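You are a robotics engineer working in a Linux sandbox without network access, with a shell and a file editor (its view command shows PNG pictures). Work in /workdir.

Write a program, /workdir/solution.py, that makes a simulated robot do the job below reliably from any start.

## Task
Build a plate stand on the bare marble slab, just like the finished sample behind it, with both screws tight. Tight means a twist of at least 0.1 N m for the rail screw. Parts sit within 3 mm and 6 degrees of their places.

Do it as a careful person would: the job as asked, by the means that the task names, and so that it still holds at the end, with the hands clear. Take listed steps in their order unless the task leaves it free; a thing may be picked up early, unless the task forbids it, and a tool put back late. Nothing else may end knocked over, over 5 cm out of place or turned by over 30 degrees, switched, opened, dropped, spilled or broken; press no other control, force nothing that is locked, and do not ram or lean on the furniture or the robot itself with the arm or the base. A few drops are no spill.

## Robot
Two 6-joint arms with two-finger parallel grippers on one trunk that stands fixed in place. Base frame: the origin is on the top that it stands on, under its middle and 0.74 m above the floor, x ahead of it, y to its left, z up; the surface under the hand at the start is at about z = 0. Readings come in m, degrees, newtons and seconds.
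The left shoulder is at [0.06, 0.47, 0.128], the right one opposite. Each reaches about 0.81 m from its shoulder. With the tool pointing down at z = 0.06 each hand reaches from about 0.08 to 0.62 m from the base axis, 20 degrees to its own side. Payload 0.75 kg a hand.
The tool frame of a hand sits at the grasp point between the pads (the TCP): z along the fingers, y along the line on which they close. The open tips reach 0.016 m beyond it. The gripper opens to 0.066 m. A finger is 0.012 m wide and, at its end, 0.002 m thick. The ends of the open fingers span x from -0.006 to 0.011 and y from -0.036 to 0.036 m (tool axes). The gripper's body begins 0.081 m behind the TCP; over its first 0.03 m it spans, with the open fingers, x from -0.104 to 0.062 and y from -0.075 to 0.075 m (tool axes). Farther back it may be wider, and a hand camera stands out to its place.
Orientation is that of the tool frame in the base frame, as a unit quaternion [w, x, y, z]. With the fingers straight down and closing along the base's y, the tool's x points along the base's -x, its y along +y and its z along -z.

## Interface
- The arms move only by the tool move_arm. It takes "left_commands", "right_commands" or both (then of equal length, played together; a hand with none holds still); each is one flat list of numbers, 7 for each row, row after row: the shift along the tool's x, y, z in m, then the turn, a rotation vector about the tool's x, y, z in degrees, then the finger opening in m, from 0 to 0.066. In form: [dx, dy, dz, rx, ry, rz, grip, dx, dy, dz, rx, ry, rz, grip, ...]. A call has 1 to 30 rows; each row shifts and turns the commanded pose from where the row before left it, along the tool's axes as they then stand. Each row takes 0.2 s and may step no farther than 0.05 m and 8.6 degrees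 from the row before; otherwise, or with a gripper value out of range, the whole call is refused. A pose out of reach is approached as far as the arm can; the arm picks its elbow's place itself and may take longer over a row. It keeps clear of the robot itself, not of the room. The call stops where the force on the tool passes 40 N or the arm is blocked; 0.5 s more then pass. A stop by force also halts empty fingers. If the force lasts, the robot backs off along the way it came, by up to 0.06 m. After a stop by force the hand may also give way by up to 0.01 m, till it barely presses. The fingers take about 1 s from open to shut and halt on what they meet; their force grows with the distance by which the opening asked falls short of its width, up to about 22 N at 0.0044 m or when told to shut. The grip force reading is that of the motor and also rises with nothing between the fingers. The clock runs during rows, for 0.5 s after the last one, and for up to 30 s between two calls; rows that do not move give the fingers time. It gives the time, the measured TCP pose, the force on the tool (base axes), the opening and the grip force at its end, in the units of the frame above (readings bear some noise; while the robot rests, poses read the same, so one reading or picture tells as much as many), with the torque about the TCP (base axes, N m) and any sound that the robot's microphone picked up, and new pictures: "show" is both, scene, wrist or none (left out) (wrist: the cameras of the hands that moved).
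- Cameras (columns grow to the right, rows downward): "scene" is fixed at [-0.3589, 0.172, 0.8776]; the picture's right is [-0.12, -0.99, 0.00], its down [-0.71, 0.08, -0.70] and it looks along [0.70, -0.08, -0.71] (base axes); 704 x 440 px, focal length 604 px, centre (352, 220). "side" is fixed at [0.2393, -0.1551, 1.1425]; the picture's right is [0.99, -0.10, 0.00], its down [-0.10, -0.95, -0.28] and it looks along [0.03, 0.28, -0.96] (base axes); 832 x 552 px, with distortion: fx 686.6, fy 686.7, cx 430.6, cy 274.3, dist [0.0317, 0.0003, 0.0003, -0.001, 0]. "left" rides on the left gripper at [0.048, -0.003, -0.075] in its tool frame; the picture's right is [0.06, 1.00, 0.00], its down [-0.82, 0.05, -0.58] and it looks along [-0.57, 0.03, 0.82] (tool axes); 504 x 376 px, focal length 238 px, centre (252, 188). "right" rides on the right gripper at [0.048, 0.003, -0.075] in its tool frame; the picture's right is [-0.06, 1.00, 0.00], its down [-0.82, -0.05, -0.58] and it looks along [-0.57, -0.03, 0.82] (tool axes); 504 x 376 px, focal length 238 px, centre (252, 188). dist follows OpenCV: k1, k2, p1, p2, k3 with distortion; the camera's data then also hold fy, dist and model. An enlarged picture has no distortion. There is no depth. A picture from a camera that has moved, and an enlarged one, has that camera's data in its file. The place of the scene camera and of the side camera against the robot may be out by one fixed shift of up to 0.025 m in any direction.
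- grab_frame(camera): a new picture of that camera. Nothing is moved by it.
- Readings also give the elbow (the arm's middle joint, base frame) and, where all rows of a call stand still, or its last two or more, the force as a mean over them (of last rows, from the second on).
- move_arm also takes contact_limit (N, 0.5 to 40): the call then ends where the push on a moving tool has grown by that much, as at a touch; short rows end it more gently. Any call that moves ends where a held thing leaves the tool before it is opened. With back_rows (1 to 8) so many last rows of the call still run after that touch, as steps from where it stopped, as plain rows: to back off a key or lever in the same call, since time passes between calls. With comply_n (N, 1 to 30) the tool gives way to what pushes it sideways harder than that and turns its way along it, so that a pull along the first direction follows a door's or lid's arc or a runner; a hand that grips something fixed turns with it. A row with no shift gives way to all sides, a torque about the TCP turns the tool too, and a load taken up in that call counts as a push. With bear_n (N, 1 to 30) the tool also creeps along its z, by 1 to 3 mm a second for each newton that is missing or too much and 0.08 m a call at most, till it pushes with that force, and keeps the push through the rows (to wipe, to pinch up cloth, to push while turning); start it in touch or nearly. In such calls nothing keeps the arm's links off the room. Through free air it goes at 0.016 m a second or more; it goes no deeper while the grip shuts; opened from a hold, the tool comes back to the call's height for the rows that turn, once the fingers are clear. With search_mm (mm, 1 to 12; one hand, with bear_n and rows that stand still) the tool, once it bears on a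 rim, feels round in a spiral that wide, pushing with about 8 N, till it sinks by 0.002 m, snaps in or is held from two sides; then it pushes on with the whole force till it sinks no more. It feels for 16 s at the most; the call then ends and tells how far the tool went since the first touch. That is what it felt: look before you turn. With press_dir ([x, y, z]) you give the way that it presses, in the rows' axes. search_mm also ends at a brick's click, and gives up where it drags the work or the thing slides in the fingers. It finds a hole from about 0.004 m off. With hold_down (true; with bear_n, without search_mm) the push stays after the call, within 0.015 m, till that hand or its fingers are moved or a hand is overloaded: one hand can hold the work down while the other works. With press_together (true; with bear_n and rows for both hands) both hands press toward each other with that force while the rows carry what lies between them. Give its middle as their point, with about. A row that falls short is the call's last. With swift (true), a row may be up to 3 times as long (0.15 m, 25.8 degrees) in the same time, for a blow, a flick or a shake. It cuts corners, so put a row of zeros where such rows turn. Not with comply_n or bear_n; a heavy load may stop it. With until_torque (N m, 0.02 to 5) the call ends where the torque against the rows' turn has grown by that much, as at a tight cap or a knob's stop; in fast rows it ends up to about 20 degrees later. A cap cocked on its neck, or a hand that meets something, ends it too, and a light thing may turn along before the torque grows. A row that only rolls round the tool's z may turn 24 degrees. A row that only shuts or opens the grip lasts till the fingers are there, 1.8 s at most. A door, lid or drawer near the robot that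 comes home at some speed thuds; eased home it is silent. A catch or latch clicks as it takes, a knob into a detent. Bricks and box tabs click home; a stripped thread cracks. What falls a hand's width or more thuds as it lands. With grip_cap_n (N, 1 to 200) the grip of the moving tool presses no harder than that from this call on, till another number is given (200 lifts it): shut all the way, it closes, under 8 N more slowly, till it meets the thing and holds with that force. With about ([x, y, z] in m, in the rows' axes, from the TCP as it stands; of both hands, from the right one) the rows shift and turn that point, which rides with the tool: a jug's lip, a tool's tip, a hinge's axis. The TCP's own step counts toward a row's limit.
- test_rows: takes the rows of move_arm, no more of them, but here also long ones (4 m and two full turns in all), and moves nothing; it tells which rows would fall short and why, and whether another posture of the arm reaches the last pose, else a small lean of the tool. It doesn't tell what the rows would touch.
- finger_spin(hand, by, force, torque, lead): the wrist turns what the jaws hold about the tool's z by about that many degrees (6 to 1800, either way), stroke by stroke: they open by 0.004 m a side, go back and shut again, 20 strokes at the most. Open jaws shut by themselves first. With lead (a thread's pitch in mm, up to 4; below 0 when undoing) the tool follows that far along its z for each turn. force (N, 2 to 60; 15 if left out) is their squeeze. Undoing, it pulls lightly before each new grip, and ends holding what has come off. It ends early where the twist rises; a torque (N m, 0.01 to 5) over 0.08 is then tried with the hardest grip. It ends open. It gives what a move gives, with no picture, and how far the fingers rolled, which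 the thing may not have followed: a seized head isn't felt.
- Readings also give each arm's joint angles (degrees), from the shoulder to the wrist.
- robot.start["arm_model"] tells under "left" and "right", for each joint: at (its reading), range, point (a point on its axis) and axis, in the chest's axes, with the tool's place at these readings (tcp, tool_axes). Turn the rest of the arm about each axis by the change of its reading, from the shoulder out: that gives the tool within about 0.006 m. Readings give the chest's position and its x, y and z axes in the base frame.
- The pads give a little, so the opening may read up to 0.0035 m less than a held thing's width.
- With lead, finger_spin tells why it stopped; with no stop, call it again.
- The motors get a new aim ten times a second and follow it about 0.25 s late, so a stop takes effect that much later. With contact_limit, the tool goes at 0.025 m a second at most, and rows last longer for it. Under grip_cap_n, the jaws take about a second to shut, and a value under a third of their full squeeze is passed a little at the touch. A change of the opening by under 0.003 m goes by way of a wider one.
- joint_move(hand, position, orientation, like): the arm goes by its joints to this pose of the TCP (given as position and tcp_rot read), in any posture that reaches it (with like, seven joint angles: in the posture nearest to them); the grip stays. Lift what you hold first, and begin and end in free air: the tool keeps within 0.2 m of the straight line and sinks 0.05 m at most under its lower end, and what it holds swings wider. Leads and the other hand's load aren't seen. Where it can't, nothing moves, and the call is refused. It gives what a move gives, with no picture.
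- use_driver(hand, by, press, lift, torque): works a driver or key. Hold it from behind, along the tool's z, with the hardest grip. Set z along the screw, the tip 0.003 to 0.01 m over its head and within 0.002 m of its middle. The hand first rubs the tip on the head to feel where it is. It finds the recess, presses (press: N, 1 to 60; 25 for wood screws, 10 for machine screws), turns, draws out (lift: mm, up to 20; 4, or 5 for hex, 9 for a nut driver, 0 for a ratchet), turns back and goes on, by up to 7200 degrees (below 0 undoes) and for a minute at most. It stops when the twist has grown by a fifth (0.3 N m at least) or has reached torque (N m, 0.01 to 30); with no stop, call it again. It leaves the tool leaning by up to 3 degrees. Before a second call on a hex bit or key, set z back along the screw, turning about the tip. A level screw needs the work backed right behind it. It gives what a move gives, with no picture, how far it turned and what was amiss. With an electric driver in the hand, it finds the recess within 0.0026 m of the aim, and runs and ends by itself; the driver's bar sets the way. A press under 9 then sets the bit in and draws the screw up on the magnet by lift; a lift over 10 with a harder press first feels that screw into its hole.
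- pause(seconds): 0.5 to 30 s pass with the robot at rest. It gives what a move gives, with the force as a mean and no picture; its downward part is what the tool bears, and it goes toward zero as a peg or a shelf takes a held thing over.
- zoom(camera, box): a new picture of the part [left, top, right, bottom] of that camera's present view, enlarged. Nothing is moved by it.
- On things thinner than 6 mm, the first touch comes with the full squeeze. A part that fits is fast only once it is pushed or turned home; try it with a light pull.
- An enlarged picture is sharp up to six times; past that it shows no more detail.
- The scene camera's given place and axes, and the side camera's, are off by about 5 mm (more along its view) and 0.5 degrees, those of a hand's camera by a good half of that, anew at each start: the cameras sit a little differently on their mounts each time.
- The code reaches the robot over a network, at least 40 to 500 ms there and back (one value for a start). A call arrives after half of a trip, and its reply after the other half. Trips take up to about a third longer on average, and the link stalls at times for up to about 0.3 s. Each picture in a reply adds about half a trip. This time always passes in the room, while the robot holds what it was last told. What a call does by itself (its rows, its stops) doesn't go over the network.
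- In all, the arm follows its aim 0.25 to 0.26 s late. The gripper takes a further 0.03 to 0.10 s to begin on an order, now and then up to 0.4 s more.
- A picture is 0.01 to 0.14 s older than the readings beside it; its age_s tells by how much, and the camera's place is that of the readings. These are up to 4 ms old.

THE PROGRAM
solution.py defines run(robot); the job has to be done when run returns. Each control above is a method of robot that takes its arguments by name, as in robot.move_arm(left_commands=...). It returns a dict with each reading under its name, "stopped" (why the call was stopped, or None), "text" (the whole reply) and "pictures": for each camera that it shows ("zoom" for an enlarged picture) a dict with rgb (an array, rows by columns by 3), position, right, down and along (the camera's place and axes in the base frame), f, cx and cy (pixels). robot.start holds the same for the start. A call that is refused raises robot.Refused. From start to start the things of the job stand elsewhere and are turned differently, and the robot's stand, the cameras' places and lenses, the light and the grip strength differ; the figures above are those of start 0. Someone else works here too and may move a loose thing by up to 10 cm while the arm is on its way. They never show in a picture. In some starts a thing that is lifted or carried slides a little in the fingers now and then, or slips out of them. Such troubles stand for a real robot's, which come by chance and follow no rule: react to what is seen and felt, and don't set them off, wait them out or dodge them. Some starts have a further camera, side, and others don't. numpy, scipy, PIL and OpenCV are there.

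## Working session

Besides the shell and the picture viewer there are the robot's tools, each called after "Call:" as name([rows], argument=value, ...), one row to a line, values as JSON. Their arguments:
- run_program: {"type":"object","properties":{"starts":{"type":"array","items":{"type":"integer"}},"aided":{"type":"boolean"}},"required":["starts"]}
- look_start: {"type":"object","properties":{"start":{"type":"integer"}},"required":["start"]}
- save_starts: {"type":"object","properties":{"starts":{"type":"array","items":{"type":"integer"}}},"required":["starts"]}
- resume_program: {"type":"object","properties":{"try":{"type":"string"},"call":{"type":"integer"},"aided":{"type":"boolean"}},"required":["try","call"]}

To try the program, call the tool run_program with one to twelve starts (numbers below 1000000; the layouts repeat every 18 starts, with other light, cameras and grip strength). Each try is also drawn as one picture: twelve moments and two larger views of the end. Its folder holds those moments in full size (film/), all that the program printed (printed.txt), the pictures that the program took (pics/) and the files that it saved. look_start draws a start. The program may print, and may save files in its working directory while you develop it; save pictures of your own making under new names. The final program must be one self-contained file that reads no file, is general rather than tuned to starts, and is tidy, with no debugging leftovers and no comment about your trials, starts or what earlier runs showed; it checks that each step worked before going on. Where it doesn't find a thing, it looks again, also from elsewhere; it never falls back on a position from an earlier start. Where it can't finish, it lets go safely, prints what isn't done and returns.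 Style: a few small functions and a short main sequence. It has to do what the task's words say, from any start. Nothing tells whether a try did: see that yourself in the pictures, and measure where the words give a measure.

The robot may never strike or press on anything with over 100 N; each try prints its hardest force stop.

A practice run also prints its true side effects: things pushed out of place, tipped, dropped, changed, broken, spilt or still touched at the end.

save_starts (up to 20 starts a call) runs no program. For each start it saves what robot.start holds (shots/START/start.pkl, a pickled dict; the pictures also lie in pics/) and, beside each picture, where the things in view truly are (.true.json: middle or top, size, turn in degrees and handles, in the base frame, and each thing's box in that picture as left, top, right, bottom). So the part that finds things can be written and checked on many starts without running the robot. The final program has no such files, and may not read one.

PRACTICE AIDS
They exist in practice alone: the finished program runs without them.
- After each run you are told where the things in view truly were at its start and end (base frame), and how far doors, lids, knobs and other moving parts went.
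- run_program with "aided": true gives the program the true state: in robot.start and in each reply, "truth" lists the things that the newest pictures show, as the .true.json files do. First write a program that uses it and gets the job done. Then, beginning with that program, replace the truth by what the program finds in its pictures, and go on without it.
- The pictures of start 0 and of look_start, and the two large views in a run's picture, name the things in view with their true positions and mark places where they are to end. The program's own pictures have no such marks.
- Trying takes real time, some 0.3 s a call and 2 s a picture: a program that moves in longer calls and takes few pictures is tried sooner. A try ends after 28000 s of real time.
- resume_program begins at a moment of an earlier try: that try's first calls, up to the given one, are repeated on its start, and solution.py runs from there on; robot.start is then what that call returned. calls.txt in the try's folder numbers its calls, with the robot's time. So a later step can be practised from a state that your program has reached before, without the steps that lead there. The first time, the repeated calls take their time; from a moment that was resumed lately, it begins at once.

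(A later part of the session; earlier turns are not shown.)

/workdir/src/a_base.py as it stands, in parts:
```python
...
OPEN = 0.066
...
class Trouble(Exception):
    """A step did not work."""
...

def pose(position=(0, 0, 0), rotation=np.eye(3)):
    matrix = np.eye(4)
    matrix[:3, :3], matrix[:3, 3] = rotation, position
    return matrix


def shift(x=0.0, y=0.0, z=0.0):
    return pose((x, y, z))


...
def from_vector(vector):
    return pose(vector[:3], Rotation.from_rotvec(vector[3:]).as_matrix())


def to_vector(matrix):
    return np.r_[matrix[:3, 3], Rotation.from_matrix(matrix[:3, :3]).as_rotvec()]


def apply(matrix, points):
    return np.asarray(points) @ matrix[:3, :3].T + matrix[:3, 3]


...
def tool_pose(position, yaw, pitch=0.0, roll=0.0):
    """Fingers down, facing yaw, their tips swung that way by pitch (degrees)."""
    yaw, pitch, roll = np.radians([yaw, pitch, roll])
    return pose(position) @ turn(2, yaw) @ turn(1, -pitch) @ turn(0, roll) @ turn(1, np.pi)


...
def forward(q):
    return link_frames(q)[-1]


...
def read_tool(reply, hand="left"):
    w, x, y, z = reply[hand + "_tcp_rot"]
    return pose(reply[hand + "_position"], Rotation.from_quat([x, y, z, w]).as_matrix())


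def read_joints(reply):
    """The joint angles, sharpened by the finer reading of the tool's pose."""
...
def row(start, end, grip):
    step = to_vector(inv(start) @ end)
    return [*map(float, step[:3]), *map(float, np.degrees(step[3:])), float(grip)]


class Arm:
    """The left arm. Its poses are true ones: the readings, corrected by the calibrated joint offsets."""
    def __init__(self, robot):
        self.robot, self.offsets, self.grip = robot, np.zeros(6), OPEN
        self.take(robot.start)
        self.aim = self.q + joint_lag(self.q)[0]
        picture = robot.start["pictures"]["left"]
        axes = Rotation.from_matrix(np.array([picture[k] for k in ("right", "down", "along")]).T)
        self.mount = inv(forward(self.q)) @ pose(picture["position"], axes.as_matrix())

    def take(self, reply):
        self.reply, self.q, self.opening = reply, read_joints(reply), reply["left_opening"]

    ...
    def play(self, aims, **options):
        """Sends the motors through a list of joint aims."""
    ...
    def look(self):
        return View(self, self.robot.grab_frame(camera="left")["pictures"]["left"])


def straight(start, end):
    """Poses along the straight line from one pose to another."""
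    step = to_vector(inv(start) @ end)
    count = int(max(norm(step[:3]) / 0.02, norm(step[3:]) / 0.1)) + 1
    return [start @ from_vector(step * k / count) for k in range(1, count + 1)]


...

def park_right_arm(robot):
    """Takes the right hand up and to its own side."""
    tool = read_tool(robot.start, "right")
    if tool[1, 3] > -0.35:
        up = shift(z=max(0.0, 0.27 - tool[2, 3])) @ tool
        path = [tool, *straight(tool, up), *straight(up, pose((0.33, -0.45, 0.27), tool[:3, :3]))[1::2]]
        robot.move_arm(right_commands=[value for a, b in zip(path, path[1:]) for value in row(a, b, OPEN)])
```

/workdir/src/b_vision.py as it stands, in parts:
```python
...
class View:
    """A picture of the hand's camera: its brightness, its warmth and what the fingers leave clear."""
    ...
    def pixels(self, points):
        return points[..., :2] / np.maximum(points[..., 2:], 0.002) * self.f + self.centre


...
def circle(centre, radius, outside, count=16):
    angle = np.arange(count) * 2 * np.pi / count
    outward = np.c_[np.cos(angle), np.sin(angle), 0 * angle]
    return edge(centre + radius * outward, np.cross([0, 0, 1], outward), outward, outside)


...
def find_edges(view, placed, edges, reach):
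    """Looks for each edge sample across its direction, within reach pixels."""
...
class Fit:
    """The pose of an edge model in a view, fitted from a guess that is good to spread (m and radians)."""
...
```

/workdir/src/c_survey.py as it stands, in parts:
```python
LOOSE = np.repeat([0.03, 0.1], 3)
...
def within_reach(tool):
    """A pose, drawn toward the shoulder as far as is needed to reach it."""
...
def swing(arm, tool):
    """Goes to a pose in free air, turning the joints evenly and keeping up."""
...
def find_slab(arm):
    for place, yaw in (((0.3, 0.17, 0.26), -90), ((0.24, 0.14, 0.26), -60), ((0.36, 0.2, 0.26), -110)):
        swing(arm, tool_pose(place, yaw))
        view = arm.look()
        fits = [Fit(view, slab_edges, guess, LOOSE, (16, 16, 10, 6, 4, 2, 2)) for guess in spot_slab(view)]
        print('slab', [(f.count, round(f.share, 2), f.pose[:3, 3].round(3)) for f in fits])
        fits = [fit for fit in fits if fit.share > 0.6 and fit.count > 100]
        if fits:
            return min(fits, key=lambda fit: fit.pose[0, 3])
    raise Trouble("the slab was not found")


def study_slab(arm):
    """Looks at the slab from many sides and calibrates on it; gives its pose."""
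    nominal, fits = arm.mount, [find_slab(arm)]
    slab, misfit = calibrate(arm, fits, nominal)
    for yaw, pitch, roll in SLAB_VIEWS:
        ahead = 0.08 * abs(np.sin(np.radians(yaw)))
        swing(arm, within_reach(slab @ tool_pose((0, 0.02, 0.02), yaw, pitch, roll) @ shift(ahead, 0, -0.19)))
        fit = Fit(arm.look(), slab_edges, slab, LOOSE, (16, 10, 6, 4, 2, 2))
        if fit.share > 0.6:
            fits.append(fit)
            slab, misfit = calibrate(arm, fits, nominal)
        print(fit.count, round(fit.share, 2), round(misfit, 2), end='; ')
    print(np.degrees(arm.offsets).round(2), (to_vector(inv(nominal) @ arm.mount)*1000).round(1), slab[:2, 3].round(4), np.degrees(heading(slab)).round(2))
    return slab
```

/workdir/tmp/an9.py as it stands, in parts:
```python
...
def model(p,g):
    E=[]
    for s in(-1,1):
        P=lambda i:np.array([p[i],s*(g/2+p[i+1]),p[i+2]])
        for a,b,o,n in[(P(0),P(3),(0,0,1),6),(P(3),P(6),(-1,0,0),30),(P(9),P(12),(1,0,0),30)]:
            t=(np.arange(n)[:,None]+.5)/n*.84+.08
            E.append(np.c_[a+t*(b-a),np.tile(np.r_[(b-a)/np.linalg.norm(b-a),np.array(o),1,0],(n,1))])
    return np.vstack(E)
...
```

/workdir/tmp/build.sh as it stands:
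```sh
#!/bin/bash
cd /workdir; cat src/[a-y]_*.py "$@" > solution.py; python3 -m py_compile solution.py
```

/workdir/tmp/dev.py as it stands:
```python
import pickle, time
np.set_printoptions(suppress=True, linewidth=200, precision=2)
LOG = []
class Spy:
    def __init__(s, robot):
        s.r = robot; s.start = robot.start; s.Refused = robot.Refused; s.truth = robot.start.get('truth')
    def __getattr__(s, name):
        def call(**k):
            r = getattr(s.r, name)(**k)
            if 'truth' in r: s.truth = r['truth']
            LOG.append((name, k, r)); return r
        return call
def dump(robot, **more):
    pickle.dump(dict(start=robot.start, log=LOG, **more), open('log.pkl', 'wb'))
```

View /workdir/runs/006_start1/film.png

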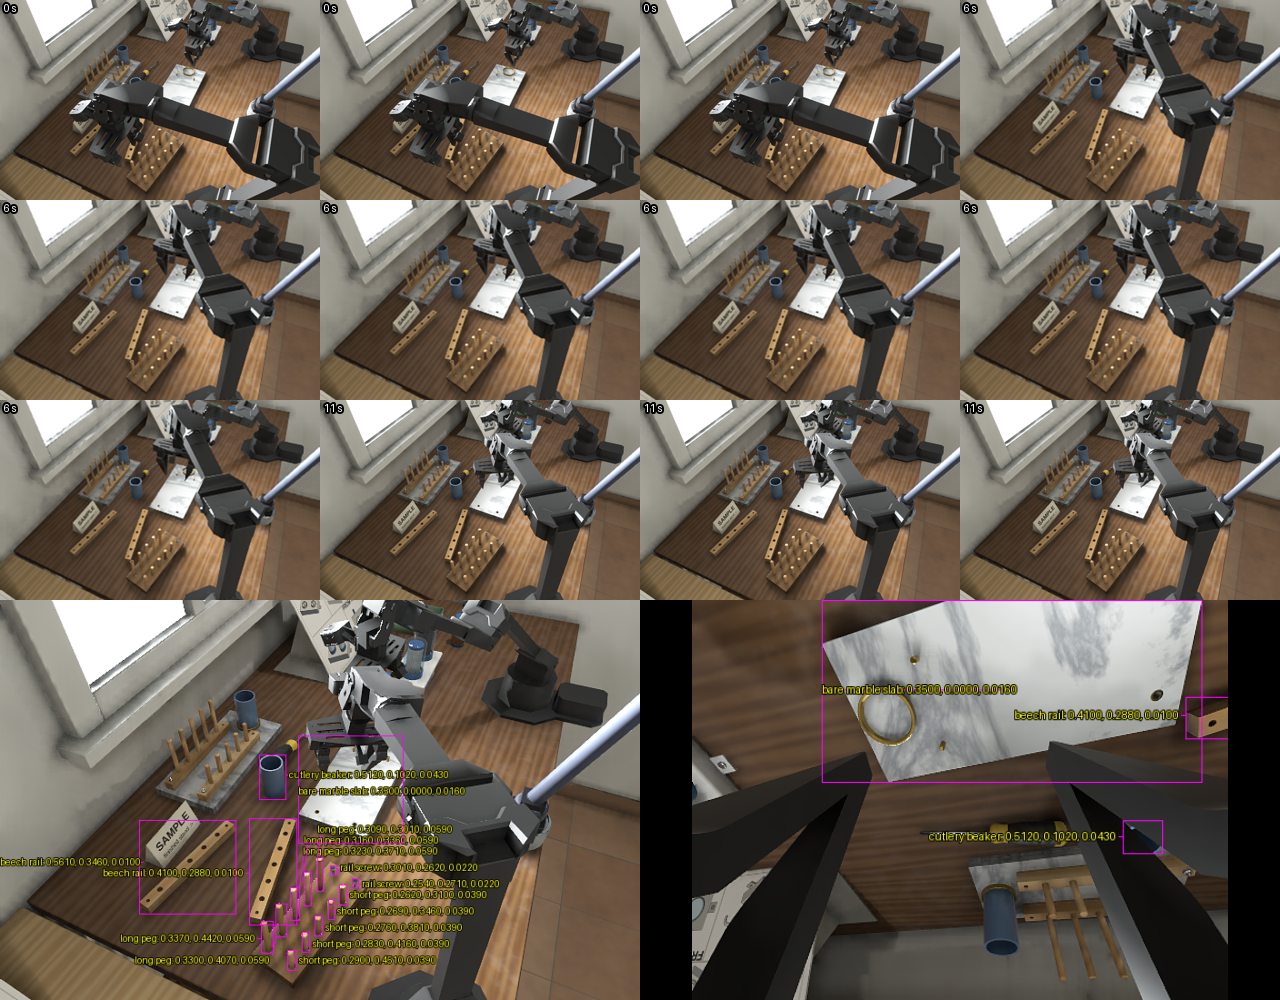

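```bash
cd /workdir; python3 - <<'E'
import re
s=open('src/a_base.py').read()
i=s.index('def park_right_arm')
s=s[:i]+'''def park_right_arm(robot):
    """Takes the right hand to its own side."""
    reply = robot.start
    for _ in range(4):
        tool = read_tool(reply, "right")
        if tool[1, 3] < -0.35:
            return
        path = [tool, *straight(tool, pose((0.33, -0.45, 0.25), tool[:3, :3]))][:31]
        reply = robot.move_arm(right_commands=[value for a, b in zip(path, path[1:]) for value in row(a, b, OPEN)])
    raise Trouble("the right hand is in the way")


'''
open('src/a_base.py','w').write(s)
import pickle
for k in range(18):
    st=pickle.load(open(f'shots/{k}/start.pkl','rb')); p=st['pictures']['left']; print(k,{a:b for a,b in p.items() if a not in('rgb','position','right','down','along')},p['rgb'].shape)
E
cat > tmp/off.py <<'E'
import sys,pickle; sys.path.insert(0,'/workdir')
import numpy as np,cv2
exec(open('/workdir/src/a_base.py').read())
import glob
for f in sorted(glob.glob('/workdir/src/[b-y]_*.py')): exec(compile(open(f).read(),f,'exec'))
np.set_printoptions(suppress=True,linewidth=200,precision=2)
def load(run):
    d=pickle.load(open(f'/workdir/runs/{run}/log.pkl','rb'))
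    class R: start=d['start']
    arm=Arm(R); arm.nominal=arm.mount; views=[]
    for i,(n,k,r) in enumerate(d['log']):
        if 'left_position' in r: arm.take(r)
        if n=='grab_frame':
            v=View(arm,r['pictures']['left']); v.raw=r['pictures']['left']['rgb']; v.truth=r.get('truth'); v.i=i+1; v.opening=arm.opening; views.append(v)
    if d.get('offsets') is not None: arm.offsets,arm.mount=d['offsets'],d['mount']
    return d,arm,views
def draw(v,placed=None,model=None,k=2,im=None,col=None,gamma=1):
    if im is None: im=cv2.resize((255*(v.raw[:,:,::-1]/255.)**gamma).astype('u1'),None,fx=k,fy=k,interpolation=cv2.INTER_CUBIC)
    if model is None: return im
    E=model(inv(placed)[:3,3]); vis,found,seen,n=find_edges(v,placed,E,2)
    at=v.pixels(apply(placed,E[:,:3])); good=found&(norm(seen-at,axis=1)<1)
    for p,a,g in zip((at+.5)*k-.5,vis,good):
        if abs(p).max()<4000: cv2.circle(im,tuple((p*8).astype(int)),9,col or ((0,255,0) if g else (0,0,255) if a else (255,0,0)),-1,cv2.LINE_AA,3)
    return im
def sheet(ims,cols,out='/workdir/tmp/a.png'):
    H=max(i.shape[0] for i in ims);W=max(i.shape[1] for i in ims)
    ims=[np.pad(i if i.ndim==3 else np.dstack([i]*3),((0,H-i.shape[0]),(0,W-i.shape[1]),(0,0))) for i in ims]
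    while len(ims)%cols: ims.append(np.zeros_like(ims[0]))
    cv2.imwrite(out,np.vstack([np.hstack(ims[i:i+cols]) for i in range(0,len(ims),cols)]))
E
cat > tmp/an11.py <<'E'
exec(open('/workdir/tmp/off.py').read())
d,arm,V=load('006_start10')
fits=[Fit(v,slab_edges,d['slab'],LOOSE,(6,4,2,2)) for v in V[:9]]
for f in fits:
    e=to_vector(inv(d['slab'])@f.pose); print(f.count,e[:3]*1000,np.degrees(e[3:]),np.sqrt(np.diag(inv(f.certainty)))*([1000]*3+[57]*3))
sheet([draw(f.view,f.placed,slab_edges,1.2) for f in fits],3)
E
python3 tmp/an11.py
```

```text
0 {'f': 238.4, 'cx': 252.0, 'cy': 188.0, 'age_s': 0.042} (376, 504, 3)
1 {'f': 238.4, 'cx': 252.0, 'cy': 188.0, 'age_s': 0.038} (376, 504, 3)
2 {'f': 238.4, 'cx': 252.0, 'cy': 188.0, 'age_s': 0.03} (376, 504, 3)
3 {'f': 238.4, 'cx': 252.0, 'cy': 188.0, 'age_s': 0.038} (376, 504, 3)
4 {'f': 238.4, 'cx': 252.0, 'cy': 188.0, 'age_s': 0.048} (376, 504, 3)
5 {'f': 238.4, 'cx': 252.0, 'cy': 188.0, 'age_s': 0.053} (376, 504, 3)
6 {'f': 238.4, 'cx': 252.0, 'cy': 188.0, 'age_s': 0.041} (376, 504, 3)
7 {'f': 238.4, 'cx': 252.0, 'cy': 188.0, 'age_s': 0.031} (376, 504, 3)
8 {'f': 238.4, 'cx': 252.0, 'cy': 188.0, 'age_s': 0.038} (376, 504, 3)
9 {'f': 238.4, 'cx': 252.0, 'cy': 188.0, 'age_s': 0.033} (376, 504, 3)
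10 {'f': 238.4, 'cx': 252.0, 'cy': 188.0, 'age_s': 0.025} (376, 504, 3)
11 {'f': 238.4, 'cx': 252.0, 'cy': 188.0, 'age_s': 0.048} (376, 504, 3)
12 {'f': 238.4, 'cx': 252.0, 'cy': 188.0, 'age_s': 0.04} (376, 504, 3)
13 {'f': 238.4, 'cx': 252.0, 'cy': 188.0, 'age_s': 0.025} (376, 504, 3)
14 {'f': 238.4, 'cx': 252.0, 'cy': 188.0, 'age_s': 0.021} (376, 504, 3)
15 {'f': 238.4, 'cx': 252.0, 'cy': 188.0, 'age_s': 0.107} (376, 504, 3)
16 {'f': 238.4, 'cx': 252.0, 'cy': 188.0, 'age_s': 0.024} (376, 504, 3)
17 {'f': 238.4, 'cx': 252.0, 'cy': 188.0, 'age_s': 0.044} (376, 504, 3)
213 [-0.11  0.44  0.19] [-0.08 -0.6   0.02] [0.16 0.3  0.55 0.18 0.47 0.07]
248 [0.12 0.21 0.27] [-0.   -0.23  0.08] [0.09 0.1  0.25 0.11 0.37 0.05]
260 [-1.71 -0.07 -0.71] [ 0.05  0.05 -0.18] [0.12 0.21 0.27 0.09 0.19 0.05]
206 [-0.52 -0.05 -0.78] [-0.13 -0.14  0.04] [0.3  0.19 0.42 0.18 0.22 0.15]
196 [ 0.16  0.02 -0.26] [ 0.08 -0.19 -0.01] [0.11 0.17 0.27 0.12 0.36 0.06]
145 [0.28 0.36 0.16] [ 0.05 -0.12 -0.03] [0.15 0.33 0.21 0.29 0.3  0.1 ]
172 [ 0.21 -0.08  0.15] [ 0.03 -0.13  0.03] [0.17 0.23 0.41 0.19 0.3  0.1 ]
203 [ 0.25 -0.48  0.11] [-0.11  0.11  0.  ] [0.15 0.17 0.39 0.12 0.33 0.07]
191 [-0.12 -0.25  0.06] [-0.22  0.26  0.04] [0.11 0.12 0.33 0.22 0.35 0.06]
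```

View /workdir/tmp/a.png

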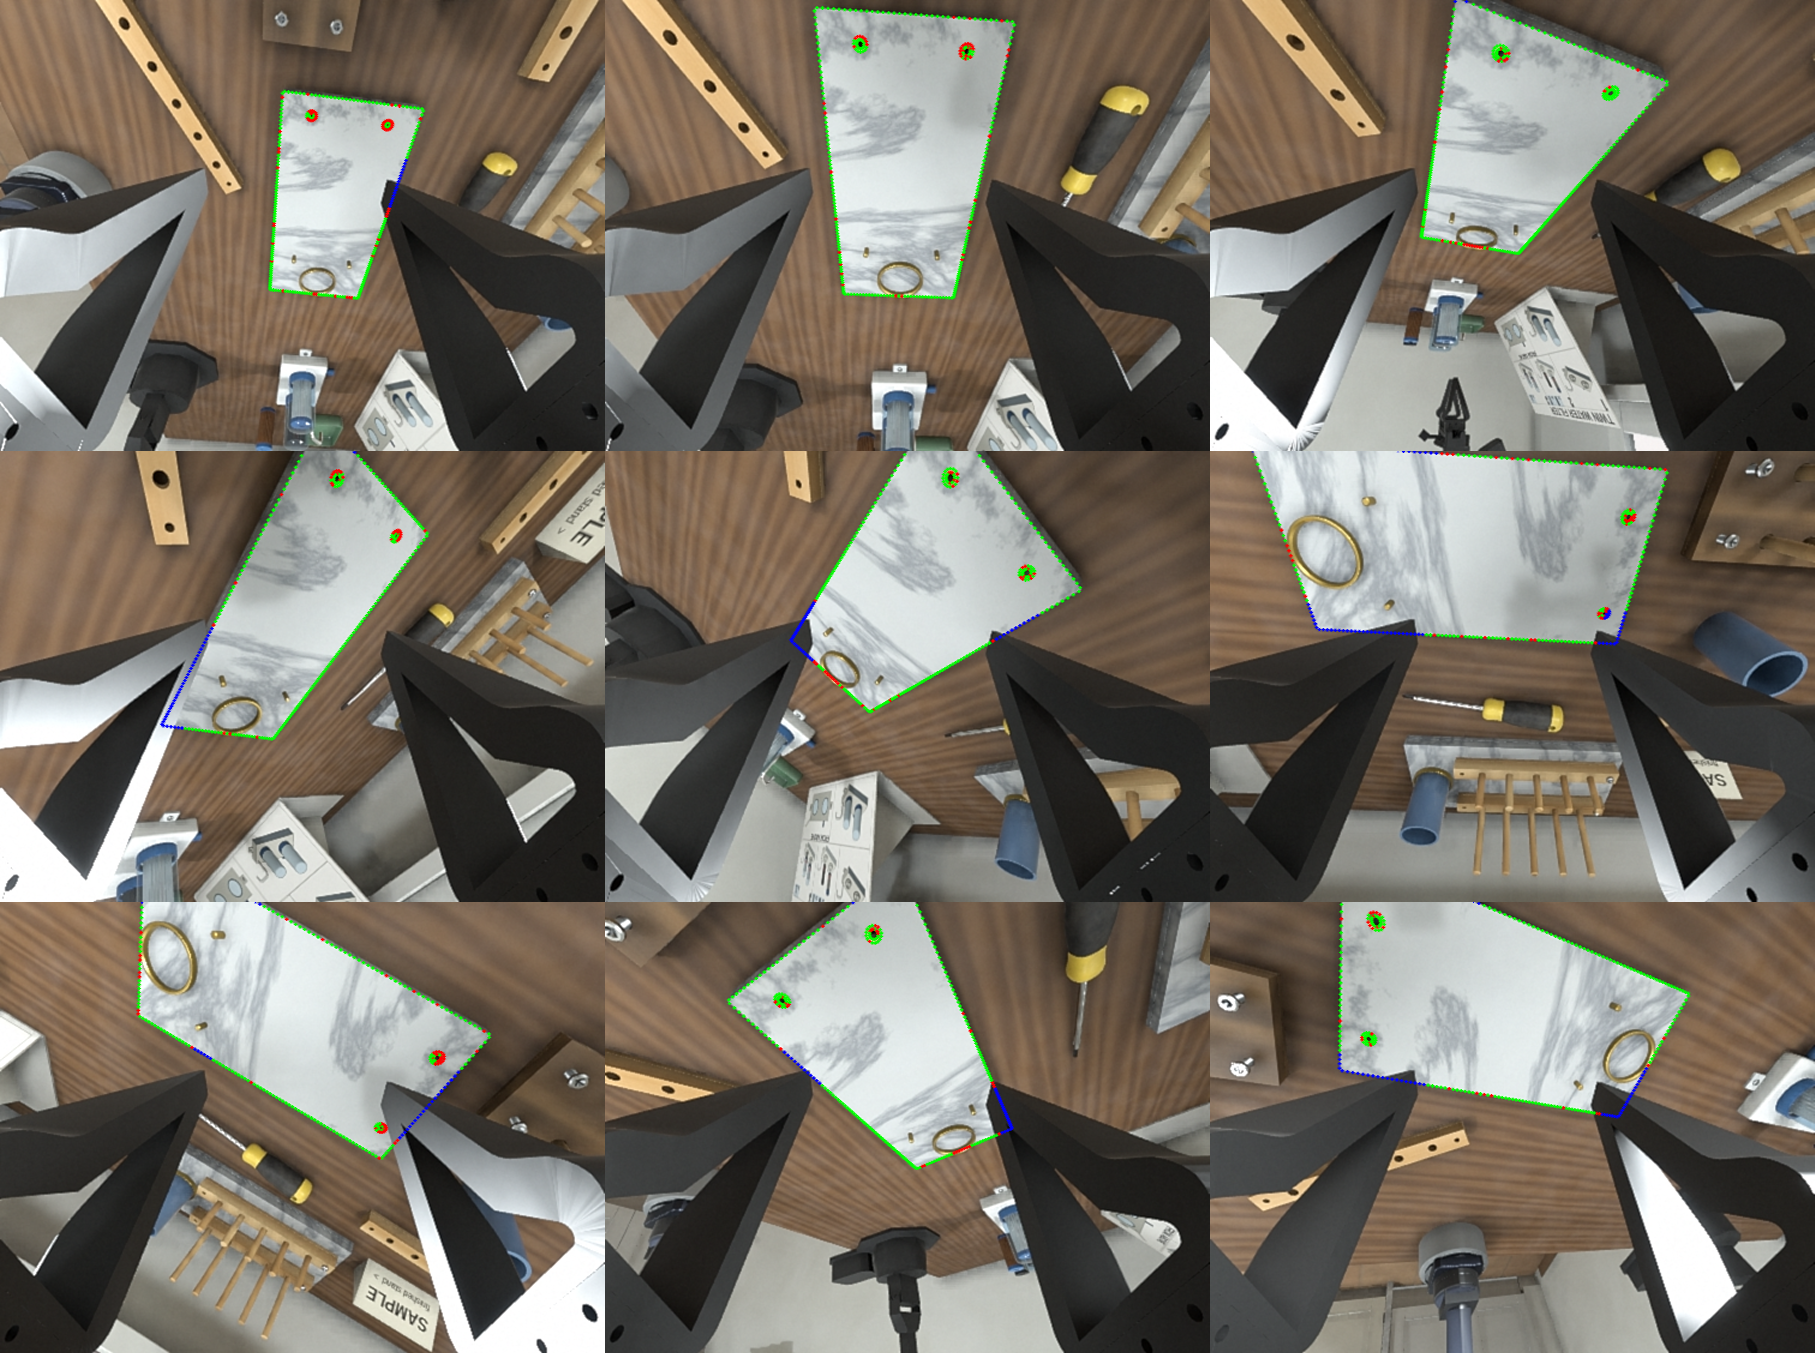

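```bash
cd /workdir; cat > tmp/an12.py <<'E'
exec(open('/workdir/tmp/off.py').read())
d,arm,V=load('006_start10')
def cam(p): return pose(p['position'],Rotation.from_matrix(np.array([p[k] for k in('right','down','along')]).T).as_matrix())
print(d['log'][1][2].keys(), d['log'][1][2]['text'], d['log'][1][2]['pictures']['left']['position'], d['log'][1][2]['pictures']['left']['right'])
for v in V:
    p=d['log'][v.i-1][2]['pictures']['left']; e=to_vector(inv(arm.nominal)@inv(forward(v.q))@cam(p)); print(e[:3]*1000,np.degrees(e[3:]),p['age_s'],np.degrees(v.q).round())
for s in range(18):
    class R: start=pickle.load(open(f'shots/{s}/start.pkl','rb'))
    e=to_vector(Arm(R).mount); print(e[:3]*1000,np.degrees(e[3:]))
E
python3 tmp/an12.py
```

```text
dict_keys(['stopped', 'text', 'taken', 'truth', 'pictures']) taken [0.3  0.22 0.34] [1.   0.06 0.  ]
[0.53 0.36 0.35] [ 0.05 -0.13 -0.05] 0.037 [ 52.   5.  77.  -0.  97. -38.]
[0.72 0.4  0.27] [ 0.04 -0.15  0.  ] 0.019 [ 54.  23.  63.  -2.  94. -39.]
[ 0.5  -0.05  0.2 ] [-0.11  0.15 -0.03] 0.024 [ 46.  -4. 112.  13.  52. -39.]
[0.66 0.47 0.41] [0.07 0.04 0.09] 0.035 [ 77.  19.  74. -25.  88.  16.]
[-0.26  0.1   0.25] [ 0.   -0.11 -0.07] 0.026 [ 38.  14.  85.  25.  79. -22.]
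[-0.84 -0.72 -0.54] [-0.09 -0.02 -0.02] 0.021 [ 58.  37.  39.  -2. 105.  55.]
[ 0.2  -1.02 -0.16] [-0.06 -0.05  0.  ] 0.039 [58.  9. 87.  3. 65. 74.]
[0.88 0.23 0.25] [ 0.07 -0.17 -0.08] 0.029 [ 41.  15.  81.  12.  74. -88.]
[ 1.38 -0.2  -0.01] [ 0.02 -0.2  -0.1 ] 0.027 [  52.   18.   71.    4.   77. -117.]
[ 0.39  0.56 -0.03] [ 0.07 -0.11 -0.02] 0.032 [ 56.  20.  55.  -2. 105. -37.]
[0.5  0.12 0.65] [ 0.13 -0.16 -0.03] 0.025 [ 45.  -0.  82.  -2.  98. -47.]
[0.74 0.23 0.23] [ 0.06 -0.18 -0.08] 0.035 [ 27. -13.  97.  -2.  97. -65.]
[0.7  0.23 0.13] [ 0.06 -0.11 -0.07] 0.018 [  2. -20. 102.  -2.  98. -90.]
[ 47.08  -1.71 -76.01] [-28.03 -26.47  83.62]
[ 48.4   -3.64 -75.96] [-28.15 -26.45  83.56]
[ 46.87  -2.31 -76.1 ] [-27.99 -26.46  83.6 ]
[ 46.8   -3.46 -75.93] [-28.09 -26.44  83.5 ]
[ 47.25  -1.88 -75.88] [-27.99 -26.46  83.66]
[ 46.66  -2.2  -75.85] [-28.02 -26.55  83.68]
[ 47.81  -3.97 -75.94] [-28.12 -26.47  83.56]
[ 47.52  -2.19 -75.57] [-28.09 -26.4   83.65]
[ 46.97  -2.46 -75.92] [-28.09 -26.39  83.64]
[ 47.94  -3.3  -76.  ] [-28.21 -26.3   83.51]
[ 47.18  -3.39 -75.75] [-28.19 -26.33  83.59]
[ 47.04  -3.19 -75.71] [-28.05 -26.51  83.52]
[ 48.18  -3.37 -75.68] [-28.05 -26.45  83.5 ]
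[ 46.97  -2.98 -76.01] [-27.98 -26.5   83.71]
[ 46.51  -2.84 -75.78] [-27.99 -26.34  83.64]
[ 48.05  -2.71 -75.67] [-28.13 -26.41  83.49]
[ 48.31  -3.18 -75.73] [-28.1  -26.52  83.55]
[ 47.15  -3.03 -75.73] [-28.08 -26.5   83.68]
```

```bash
cd /workdir; cat > tmp/an13.py <<'E'
exec(open('/workdir/tmp/off.py').read())
def cam(p): return pose(p['position'],Rotation.from_matrix(np.array([p[k] for k in('right','down','along')]).T).as_matrix())
def test(G,C):
    X0=inv(G[0])@C[0]
    for use in (0,1):
        f=least_squares(lambda x:np.concatenate([to_vector(inv(from_vector(x[6:]*use)@g@X0@from_vector(x[:6]))@c)*[1,1,1,.2,.2,.2] for g,c in zip(G,C)]),np.zeros(12),x_scale=.001)
        print(f.x[6:]*([1000]*3+[57.3]*3),(f.fun.reshape(-1,6)*([1000]*3+[57.3*5]*3)).std(0))
for s in (0,5):
    D=pickle.load(open(f'tmp/pnp{s}.pkl','rb'))
    print(s,len(D)); test([read_tool(r) for r,*_ in D],[cam(r['pictures']['left']) for r,*_ in D]); test([forward(read_joints(r)) for r,*_ in D],[cam(r['pictures']['left']) for r,*_ in D])
d,arm,V=load('006_start10')
test([forward(v.q) for v in V],[cam(d['log'][v.i-1][2]['pictures']['left']) for v in V])
print(D[0][0]['pictures']['left']['position'].tolist())
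E
python3 tmp/an13.py
```

```text
0 30
[0. 0. 0. 0. 0. 0.] [0.32 0.33 0.27 0.05 0.05 0.04]
[ 0.51  0.99  0.42 -0.02 -0.04 -0.01] [0.18 0.17 0.16 0.05 0.05 0.04]
[0. 0. 0. 0. 0. 0.] [0.28 0.31 0.27 0.03 0.02 0.02]
[0.43 0.92 0.56 0.   0.01 0.  ] [0.15 0.12 0.16 0.03 0.02 0.02]
5 30
[0. 0. 0. 0. 0. 0.] [0.23 0.37 0.21 0.05 0.05 0.05]
[ 0.63  0.5   0.37 -0.05 -0.01 -0.02] [0.15 0.19 0.15 0.04 0.05 0.04]
[0. 0. 0. 0. 0. 0.] [0.21 0.35 0.21 0.03 0.03 0.04]
[ 0.61  0.69  0.24 -0.02 -0.02 -0.04] [0.14 0.15 0.14 0.02 0.02 0.03]
[0. 0. 0. 0. 0. 0.] [0.52 0.44 0.28 0.07 0.1  0.05]
[-0.   -0.61  0.05  0.05 -0.02 -0.  ] [0.27 0.19 0.22 0.05 0.09 0.04]
[0.3451, 0.1097, 0.2934]
```

```bash
cd /workdir; python3 - <<'E'
s=open('src/a_base.py').read()
s=s.replace('''        return View(self, self.robot.grab_frame(camera="left")["pictures"]["left"])''','''        self.play([self.aim], show="wrist")
        return View(self, self.reply["pictures"]["left"])''')
open('src/a_base.py','w').write(s)
s=open('tmp/off.py').read()
s=s.replace("if n=='grab_frame':","if 'left' in r.get('pictures',{}):")
open('tmp/off.py','w').write(s)
s=open('src/c_survey.py').read()
s=s.replace("        print('slab', [(f.count, round(f.share, 2), f.pose[:3, 3].round(3)) for f in fits])\n","").replace("        print(fit.count, round(fit.share, 2), round(misfit, 2), end='; ')\n","").replace("print(np.degrees(arm.offsets)","print(len(fits), round(misfit,2), np.degrees(arm.offsets)")
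open('src/c_survey.py','w').write(s)
E
cat > tmp/e1.py <<'E'
def run(robot):
    robot = Spy(robot); t=time.process_time()
    park_right_arm(robot)
    arm = Arm(robot)
    try:
        slab = study_slab(arm)
        for y in (0.1, 0.22, 0.34, 0.46):
            swing(arm, tool_pose((0.31, y, 0.27), -90)); arm.look()
        swing(arm, tool_pose((0.31, .2, 0.22), -90))
        for yaw,pitch,roll,h in ((-90,0,0,.15),(-60,25,0,.16),(-90,25,0,.16),(-40,20,15,.16),(-90,10,-20,.16),(-90,10,20,.16),(-90,0,0,.15)):
            swing(arm, within_reach(slab @ tool_pose((0, 0.02, 0.02), yaw, pitch, roll) @ shift(0.05, 0, -h))); arm.look()
    except Trouble as e:
        print(e); slab=None
    dump(robot, offsets=arm.offsets, mount=arm.mount, slab=slab)
E
tmp/build.sh tmp/dev.py tmp/e1.py
```

```text
(no output)
```

Call:
run_program(starts=[0,1,2,9,12,13,15,16], aided=true)

```text
start 0: the program ran to its end; ended at 72 s after 41 calls; force stops 0; side effects: none; picture: runs/007_start0/film.png
truly, at the start (base frame, m): beech rail middle [0.41, 0.314, 0.01], turned 90.0 degrees; short peg middle [0.198, 0.403, 0.039], turned 104.0 degrees; short peg middle [0.207, 0.368, 0.039], turned 104.0 degrees; short peg middle [0.216, 0.333, 0.039], turned 104.0 degrees; short peg middle [0.224, 0.298, 0.039], turned 104.0 degrees; short peg middle [0.233, 0.264, 0.039], turned 104.0 degrees; beech rail middle [0.556, 0.374, 0.01], turned -83.0 degrees; long peg middle [0.245, 0.415, 0.059], turned 104.0 degrees; long peg middle [0.254, 0.38, 0.059], turned 104.0 degrees; long peg middle [0.262, 0.345, 0.059], turned 104.0 degrees; long peg middle [0.271, 0.31, 0.059], turned 104.0 degrees; long peg middle [0.28, 0.275, 0.059], turned 104.0 degrees; cutlery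 beaker middle [0.487, 0.129, 0.043], turned -62.0 degrees; rail screw middle [0.243, 0.225, 0.022], turned 104.0 degrees; rail screw middle [0.289, 0.236, 0.022], turned 104.0 degrees; filter bowl middle [0.36, -0.428, 0.08], turned -90.0 degrees
truly, at the end (base frame, m): beech rail middle [0.41, 0.314, 0.01], turned 90.0 degrees; short peg middle [0.198, 0.403, 0.039], turned 104.0 degrees; short peg middle [0.207, 0.368, 0.039], turned 104.0 degrees; short peg middle [0.216, 0.333, 0.039], turned 104.0 degrees; short peg middle [0.224, 0.298, 0.039], turned 104.0 degrees; short peg middle [0.233, 0.264, 0.039], turned 104.0 degrees; beech rail middle [0.556, 0.374, 0.01], turned -83.0 degrees; long peg middle [0.245, 0.415, 0.059], turned 104.0 degrees; long peg middle [0.254, 0.38, 0.059], turned 104.0 degrees; long peg middle [0.262, 0.345, 0.059], turned 104.0 degrees; long peg middle [0.271, 0.31, 0.059], turned 104.0 degrees; long peg middle [0.28, 0.275, 0.059], turned 104.0 degrees; cutlery beaker middle [0.487, 0.129, 0.043], turned -62.0 degrees; rail screw middle [0.243, 0.225, 0.022], turned 104.0 degrees; rail screw middle [0.289, 0.236, 0.022], turned 104.0 degrees; filter bowl middle [0.36, -0.428, 0.08], turned -90.0 degrees
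9 0.68 [ 0.   -0.4  -0.11  2.68  1.44  3.71] [-2.  -0.5  2.1  3.8 -2.5 -1.9] [ 0.34 -0.01] -0.73

start 1: the program ran to its end; ended at 80 s after 42 calls; force stops 0; side effects: none; picture: runs/007_start1/film.png
truly, at the start (base frame, m): beech rail middle [0.41, 0.288, 0.01], turned -79.0 degrees; short peg middle [0.29, 0.451, 0.039], turned 79.0 degrees; short peg middle [0.283, 0.416, 0.039], turned 79.0 degrees; short peg middle [0.276, 0.381, 0.039], turned 79.0 degrees; short peg middle [0.269, 0.346, 0.039], turned 79.0 degrees; short peg middle [0.262, 0.31, 0.039], turned 79.0 degrees; beech rail middle [0.561, 0.346, 0.01], turned -100.0 degrees; long peg middle [0.337, 0.442, 0.059], turned 79.0 degrees; long peg middle [0.33, 0.407, 0.059], turned 79.0 degrees; long peg middle [0.323, 0.371, 0.059], turned 79.0 degrees; long peg middle [0.316, 0.336, 0.059], turned 79.0 degrees; long peg middle [0.309, 0.301, 0.059], turned 79.0 degrees; cutlery beaker middle [0.512, 0.102, 0.043], turned -29.0 degrees; rail screw middle [0.254, 0.271, 0.022], turned 79.0 degrees; rail screw middle [0.301, 0.262, 0.022], turned 79.0 degrees; bare marble slab middle [0.35, 0.0, 0.016], turned -90.0 degrees
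truly, at the end (base frame, m): beech rail middle [0.41, 0.288, 0.01], turned -79.0 degrees; short peg middle [0.29, 0.451, 0.039], turned 79.0 degrees; short peg middle [0.283, 0.416, 0.039], turned 79.0 degrees; short peg middle [0.276, 0.381, 0.039], turned 79.0 degrees; short peg middle [0.269, 0.346, 0.039], turned 79.0 degrees; short peg middle [0.262, 0.31, 0.039], turned 79.0 degrees; beech rail middle [0.561, 0.346, 0.01], turned -100.0 degrees; long peg middle [0.337, 0.442, 0.059], turned 79.0 degrees; long peg middle [0.33, 0.407, 0.059], turned 79.0 degrees; long peg middle [0.323, 0.371, 0.059], turned 79.0 degrees; long peg middle [0.316, 0.336, 0.059], turned 79.0 degrees; long peg middle [0.309, 0.301, 0.059], turned 79.0 degrees; cutlery beaker middle [0.512, 0.102, 0.043], turned -29.0 degrees; rail screw middle [0.254, 0.271, 0.022], turned 79.0 degrees; rail screw middle [0.301, 0.262, 0.022], turned 79.0 degrees; filter bowl middle [0.36, -0.428, 0.08], turned -90.0 degrees
9 0.87 [ 0.    0.15 -0.1  -1.16  3.23 -0.46] [ 1.6  2.  -3.5  3.1  1.3  0.7] [0.34 0.  ] 0.13

start 2: the program ran to its end; ended at 85 s after 41 calls; force stops 0; side effects: none; picture: runs/007_start2/film.png
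truly, at the start (base frame, m): beech rail middle [0.082, 0.241, 0.01], turned -112.0 degrees; short peg middle [0.299, 0.454, 0.039], turned 87.0 degrees; short peg middle [0.298, 0.418, 0.039], turned 87.0 degrees; short peg middle [0.296, 0.382, 0.039], turned 87.0 degrees; short peg middle [0.294, 0.346, 0.039], turned 87.0 degrees; short peg middle [0.292, 0.31, 0.039], turned 87.0 degrees; beech rail middle [0.464, 0.287, 0.01], turned -106.0 degrees; long peg middle [0.347, 0.451, 0.059], turned 87.0 degrees; long peg middle [0.345, 0.416, 0.059], turned 87.0 degrees; long peg middle [0.344, 0.38, 0.059], turned 87.0 degrees; long peg middle [0.342, 0.344, 0.059], turned 87.0 degrees; long peg middle [0.34, 0.308, 0.059], turned 87.0 degrees; cutlery beaker middle [0.491, 0.096, 0.043], turned 83.0 degrees; rail screw middle [0.29, 0.27, 0.022], turned 87.0 degrees; rail screw middle [0.338, 0.268, 0.022], turned 87.0 degrees; filter bowl middle [0.36, -0.428, 0.08], turned -90.0 degrees
truly, at the end (base frame, m): beech rail middle [0.082, 0.241, 0.01], turned -112.0 degrees; short peg middle [0.299, 0.454, 0.039], turned 87.0 degrees; short peg middle [0.298, 0.418, 0.039], turned 87.0 degrees; short peg middle [0.296, 0.382, 0.039], turned 87.0 degrees; short peg middle [0.294, 0.346, 0.039], turned 87.0 degrees; short peg middle [0.292, 0.31, 0.039], turned 87.0 degrees; beech rail middle [0.464, 0.287, 0.01], turned -106.0 degrees; long peg middle [0.347, 0.451, 0.059], turned 87.0 degrees; long peg middle [0.345, 0.416, 0.059], turned 87.0 degrees; long peg middle [0.344, 0.38, 0.059], turned 87.0 degrees; long peg middle [0.342, 0.344, 0.059], turned 87.0 degrees; long peg middle [0.34, 0.308, 0.059], turned 87.0 degrees; cutlery beaker middle [0.491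, 0.096, 0.043], turned 83.0 degrees; rail screw middle [0.29, 0.27, 0.022], turned 87.0 degrees; rail screw middle [0.338, 0.268, 0.022], turned 87.0 degrees; filter bowl middle [0.36, -0.428, 0.08], turned -90.0 degrees
9 1.54 [ 0.    0.68 -0.28 -5.33  1.36  7.11] [ 0.1 -0.2 -0.7  4.1 11.2  5. ] [0.36 0.01] 1.21

start 9: the program ran to its end; ended at 87 s after 41 calls; force stops 0; side effects: none; picture: runs/007_start9/film.png
truly, at the start (base frame, m): beech rail middle [0.312, 0.397, 0.01], turned -97.0 degrees; short peg middle [0.075, 0.361, 0.039], turned 91.0 degrees; short peg middle [0.075, 0.325, 0.039], turned 91.0 degrees; short peg middle [0.075, 0.289, 0.039], turned 91.0 degrees; short peg middle [0.076, 0.253, 0.039], turned 91.0 degrees; short peg middle [0.076, 0.217, 0.039], turned 91.0 degrees; beech rail middle [0.402, 0.431, 0.01], turned -92.0 degrees; long peg middle [0.123, 0.361, 0.059], turned 91.0 degrees; long peg middle [0.123, 0.325, 0.059], turned 91.0 degrees; long peg middle [0.123, 0.289, 0.059], turned 91.0 degrees; long peg middle [0.124, 0.253, 0.059], turned 91.0 degrees; long peg middle [0.124, 0.217, 0.059], turned 91.0 degrees; cutlery beaker middle [0.389, 0.232, 0.043], turned -122.0 degrees; rail screw middle [0.077, 0.177, 0.022], turned 91.0 degrees; rail screw middle [0.125, 0.177, 0.022], turned 91.0 degrees; filter bowl middle [0.26, -0.482, 0.08], turned 13.0 degrees
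truly, at the end (base frame, m): beech rail middle [0.312, 0.397, 0.01], turned -97.0 degrees; short peg middle [0.075, 0.361, 0.039], turned 91.0 degrees; short peg middle [0.075, 0.325, 0.039], turned 91.0 degrees; short peg middle [0.075, 0.289, 0.039], turned 91.0 degrees; short peg middle [0.076, 0.253, 0.039], turned 91.0 degrees; short peg middle [0.076, 0.217, 0.039], turned 91.0 degrees; beech rail middle [0.402, 0.431, 0.01], turned -92.0 degrees; long peg middle [0.123, 0.361, 0.059], turned 91.0 degrees; long peg middle [0.123, 0.325, 0.059], turned 91.0 degrees; long peg middle [0.123, 0.289, 0.059], turned 91.0 degrees; long peg middle [0.124, 0.253, 0.059], turned 91.0 degrees; long peg middle [0.124, 0.217, 0.059], turned 91.0 degrees; cutlery beaker middle [0.389, 0.232, 0.043], turned -122.0 degrees; rail screw middle [0.077, 0.177, 0.022], turned 91.0 degrees; rail screw middle [0.125, 0.177, 0.022], turned 91.0 degrees; bare marble slab middle [0.25, 0.05, 0.016], turned -90.0 degrees
9 1.27 [ 0.    0.14  0.11 -3.06 -1.79 -3.73] [ 2.4  3.   1.9  7.6 -1.4 -0.8] [0.26 0.06] 0.84

start 12: the program ran to its end; ended at 77 s after 41 calls; force stops 0; side effects: none; picture: runs/007_start12/film.png
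truly, at the start (base frame, m): beech rail middle [0.483, 0.345, 0.01], turned 42.0 degrees; short peg middle [0.251, 0.384, 0.039], turned 101.0 degrees; short peg middle [0.258, 0.349, 0.039], turned 101.0 degrees; short peg middle [0.265, 0.313, 0.039], turned 101.0 degrees; short peg middle [0.272, 0.278, 0.039], turned 101.0 degrees; short peg middle [0.278, 0.243, 0.039], turned 101.0 degrees; beech rail middle [0.129, 0.123, 0.01], turned 79.0 degrees; long peg middle [0.298, 0.393, 0.059], turned 101.0 degrees; long peg middle [0.305, 0.358, 0.059], turned 101.0 degrees; long peg middle [0.312, 0.322, 0.059], turned 101.0 degrees; long peg middle [0.319, 0.287, 0.059], turned 101.0 degrees; long peg middle [0.325, 0.252, 0.059], turned 101.0 degrees; cutlery beaker middle [0.531, 0.118, 0.043], turned 162.0 degrees; rail screw middle [0.286, 0.203, 0.022], turned 101.0 degrees; rail screw middle [0.333, 0.212, 0.022], turned 101.0 degrees; filter bowl middle [0.36, -0.428, 0.08], turned -90.0 degrees
truly, at the end (base frame, m): beech rail middle [0.483, 0.345, 0.01], turned 42.0 degrees; short peg middle [0.251, 0.384, 0.039], turned 101.0 degrees; short peg middle [0.258, 0.349, 0.039], turned 101.0 degrees; short peg middle [0.265, 0.313, 0.039], turned 101.0 degrees; short peg middle [0.272, 0.278, 0.039], turned 101.0 degrees; short peg middle [0.278, 0.243, 0.039], turned 101.0 degrees; beech rail middle [0.129, 0.123, 0.01], turned 79.0 degrees; long peg middle [0.298, 0.393, 0.059], turned 101.0 degrees; long peg middle [0.305, 0.358, 0.059], turned 101.0 degrees; long peg middle [0.312, 0.322, 0.059], turned 101.0 degrees; long peg middle [0.319, 0.287, 0.059], turned 101.0 degrees; long peg middle [0.325, 0.252, 0.059], turned 101.0 degrees;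 cutlery beaker middle [0.531, 0.118, 0.043], turned 162.0 degrees; rail screw middle [0.286, 0.203, 0.022], turned 101.0 degrees; rail screw middle [0.333, 0.212, 0.022], turned 101.0 degrees; filter bowl middle [0.36, -0.428, 0.08], turned -90.0 degrees
9 0.98 [0.   0.02 0.1  1.32 1.42 0.61] [-1.4  2.  -3.8  2.5  2.8  2.1] [ 0.34 -0.  ] -0.52

start 13: the program ran to its end; ended at 73 s after 41 calls; force stops 0; side effects: none; picture: runs/007_start13/film.png
truly, at the start (base frame, m): beech rail middle [0.241, 0.297, 0.01], turned 104.0 degrees; short peg middle [0.061, 0.277, 0.039], turned 100.0 degrees; short peg middle [0.067, 0.241, 0.039], turned 100.0 degrees; short peg middle [0.073, 0.206, 0.039], turned 100.0 degrees; short peg middle [0.079, 0.17, 0.039], turned 100.0 degrees; short peg middle [0.085, 0.135, 0.039], turned 100.0 degrees; beech rail middle [0.369, 0.375, 0.01], turned 62.0 degrees; long peg middle [0.108, 0.285, 0.059], turned 100.0 degrees; long peg middle [0.114, 0.249, 0.059], turned 100.0 degrees; long peg middle [0.12, 0.214, 0.059], turned 100.0 degrees; long peg middle [0.126, 0.178, 0.059], turned 100.0 degrees; long peg middle [0.132, 0.143, 0.059], turned 100.0 degrees; cutlery beaker middle [0.419, 0.185, 0.043], turned 97.0 degrees; rail screw middle [0.092, 0.095, 0.022], turned 100.0 degrees; rail screw middle [0.139, 0.103, 0.022], turned 100.0 degrees; filter bowl middle [0.26, -0.428, 0.08], turned -90.0 degrees
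truly, at the end (base frame, m): beech rail middle [0.241, 0.297, 0.01], turned 104.0 degrees; short peg middle [0.061, 0.277, 0.039], turned 100.0 degrees; short peg middle [0.067, 0.241, 0.039], turned 100.0 degrees; short peg middle [0.073, 0.206, 0.039], turned 100.0 degrees; short peg middle [0.079, 0.17, 0.039], turned 100.0 degrees; short peg middle [0.085, 0.135, 0.039], turned 100.0 degrees; beech rail middle [0.369, 0.375, 0.01], turned 62.0 degrees; long peg middle [0.108, 0.285, 0.059], turned 100.0 degrees; long peg middle [0.114, 0.249, 0.059], turned 100.0 degrees; long peg middle [0.12, 0.214, 0.059], turned 100.0 degrees; long peg middle [0.126, 0.178, 0.059], turned 100.0 degrees; long peg middle [0.132, 0.143, 0.059], turned 100.0 degrees; cutlery beaker middle [0.419, 0.185, 0.043], turned 97.0 degrees; rail screw middle [0.092, 0.095, 0.022], turned 100.0 degrees; rail screw middle [0.139, 0.103, 0.022], turned 100.0 degrees; bare marble slab middle [0.25, 0.0, 0.016], turned -90.0 degrees
9 0.68 [ 0.   -0.17  0.23 -0.87  0.94  2.95] [ 2.6 -0.1 -4.8  0.8 -0.5 -1.2] [0.25 0.  ] 0.28

start 15: the program ran to its end; ended at 77 s after 41 calls; force stops 0; side effects: none; picture: runs/007_start15/film.png
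truly, at the start (base frame, m): beech rail middle [0.144, 0.225, 0.01], turned 58.0 degrees; short peg middle [0.306, 0.435, 0.039], turned 88.0 degrees; short peg middle [0.305, 0.399, 0.039], turned 88.0 degrees; short peg middle [0.304, 0.363, 0.039], turned 88.0 degrees; short peg middle [0.303, 0.327, 0.039], turned 88.0 degrees; short peg middle [0.302, 0.291, 0.039], turned 88.0 degrees; beech rail middle [0.536, 0.348, 0.01], turned 68.0 degrees; long peg middle [0.354, 0.433, 0.059], turned 88.0 degrees; long peg middle [0.353, 0.397, 0.059], turned 88.0 degrees; long peg middle [0.352, 0.361, 0.059], turned 88.0 degrees; long peg middle [0.351, 0.325, 0.059], turned 88.0 degrees; long peg middle [0.35, 0.289, 0.059], turned 88.0 degrees; cutlery beaker middle [0.509, 0.159, 0.043], turned 107.0 degrees; rail screw middle [0.301, 0.251, 0.022], turned 88.0 degrees; rail screw middle [0.349, 0.249, 0.022], turned 88.0 degrees; filter bowl middle [0.36, -0.428, 0.08], turned -90.0 degrees
truly, at the end (base frame, m): beech rail middle [0.144, 0.225, 0.01], turned 58.0 degrees; short peg middle [0.306, 0.435, 0.039], turned 88.0 degrees; short peg middle [0.305, 0.399, 0.039], turned 88.0 degrees; short peg middle [0.304, 0.363, 0.039], turned 88.0 degrees; short peg middle [0.303, 0.327, 0.039], turned 88.0 degrees; short peg middle [0.302, 0.291, 0.039], turned 88.0 degrees; beech rail middle [0.536, 0.348, 0.01], turned 68.0 degrees; long peg middle [0.354, 0.433, 0.059], turned 88.0 degrees; long peg middle [0.353, 0.397, 0.059], turned 88.0 degrees; long peg middle [0.352, 0.361, 0.059], turned 88.0 degrees; long peg middle [0.351, 0.325, 0.059], turned 88.0 degrees; long peg middle [0.35, 0.289, 0.059], turned 88.0 degrees; cutlery beaker middle [0.509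, 0.159, 0.043], turned 107.0 degrees; rail screw middle [0.301, 0.251, 0.022], turned 88.0 degrees; rail screw middle [0.349, 0.249, 0.022], turned 88.0 degrees; filter bowl middle [0.36, -0.428, 0.08], turned -90.0 degrees
9 0.86 [ 0.   -0.48  0.09  0.92 -0.11 -5.1 ] [ 1.   0.1 -3.2  3.1 -2.2 -1.1] [ 0.35 -0.  ] -0.21

start 16: the program ran to its end; ended at 79 s after 42 calls; force stops 0; side effects: none; picture: runs/007_start16/film.png
truly, at the start (base frame, m): beech rail middle [0.434, 0.301, 0.01], turned -83.0 degrees; short peg middle [0.289, 0.382, 0.039], turned 87.0 degrees; short peg middle [0.287, 0.346, 0.039], turned 87.0 degrees; short peg middle [0.285, 0.31, 0.039], turned 87.0 degrees; short peg middle [0.283, 0.274, 0.039], turned 87.0 degrees; short peg middle [0.281, 0.238, 0.039], turned 87.0 degrees; beech rail middle [0.498, 0.327, 0.01], turned -95.0 degrees; long peg middle [0.337, 0.38, 0.059], turned 87.0 degrees; long peg middle [0.335, 0.344, 0.059], turned 87.0 degrees; long peg middle [0.333, 0.308, 0.059], turned 87.0 degrees; long peg middle [0.331, 0.272, 0.059], turned 87.0 degrees; long peg middle [0.329, 0.236, 0.059], turned 87.0 degrees; cutlery beaker middle [0.161, 0.162, 0.043], turned -171.0 degrees; rail screw middle [0.279, 0.199, 0.022], turned 87.0 degrees; rail screw middle [0.327, 0.196, 0.022], turned 87.0 degrees; bare marble slab middle [0.35, 0.0, 0.016], turned -90.0 degrees
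truly, at the end (base frame, m): beech rail middle [0.434, 0.301, 0.01], turned -83.0 degrees; short peg middle [0.289, 0.382, 0.039], turned 87.0 degrees; short peg middle [0.287, 0.346, 0.039], turned 87.0 degrees; short peg middle [0.285, 0.31, 0.039], turned 87.0 degrees; short peg middle [0.283, 0.274, 0.039], turned 87.0 degrees; short peg middle [0.281, 0.238, 0.039], turned 87.0 degrees; beech rail middle [0.498, 0.327, 0.01], turned -95.0 degrees; long peg middle [0.337, 0.38, 0.059], turned 87.0 degrees; long peg middle [0.335, 0.344, 0.059], turned 87.0 degrees; long peg middle [0.333, 0.308, 0.059], turned 87.0 degrees; long peg middle [0.331, 0.272, 0.059], turned 87.0 degrees; long peg middle [0.329, 0.236, 0.059], turned 87.0 degrees; cutlery beaker middle [0.161, 0.162, 0.043], turned -171.0 degrees; rail screw middle [0.279, 0.199, 0.022], turned 87.0 degrees; rail screw middle [0.327, 0.196, 0.022], turned 87.0 degrees; filter bowl middle [0.36, -0.428, 0.08], turned -90.0 degrees
9 0.77 [ 0.   -0.62  0.01  3.23  1.46  4.33] [ 2.1  0.7 -1.8  4.3 -2.9 -2.9] [ 0.34 -0.01] -0.7
```

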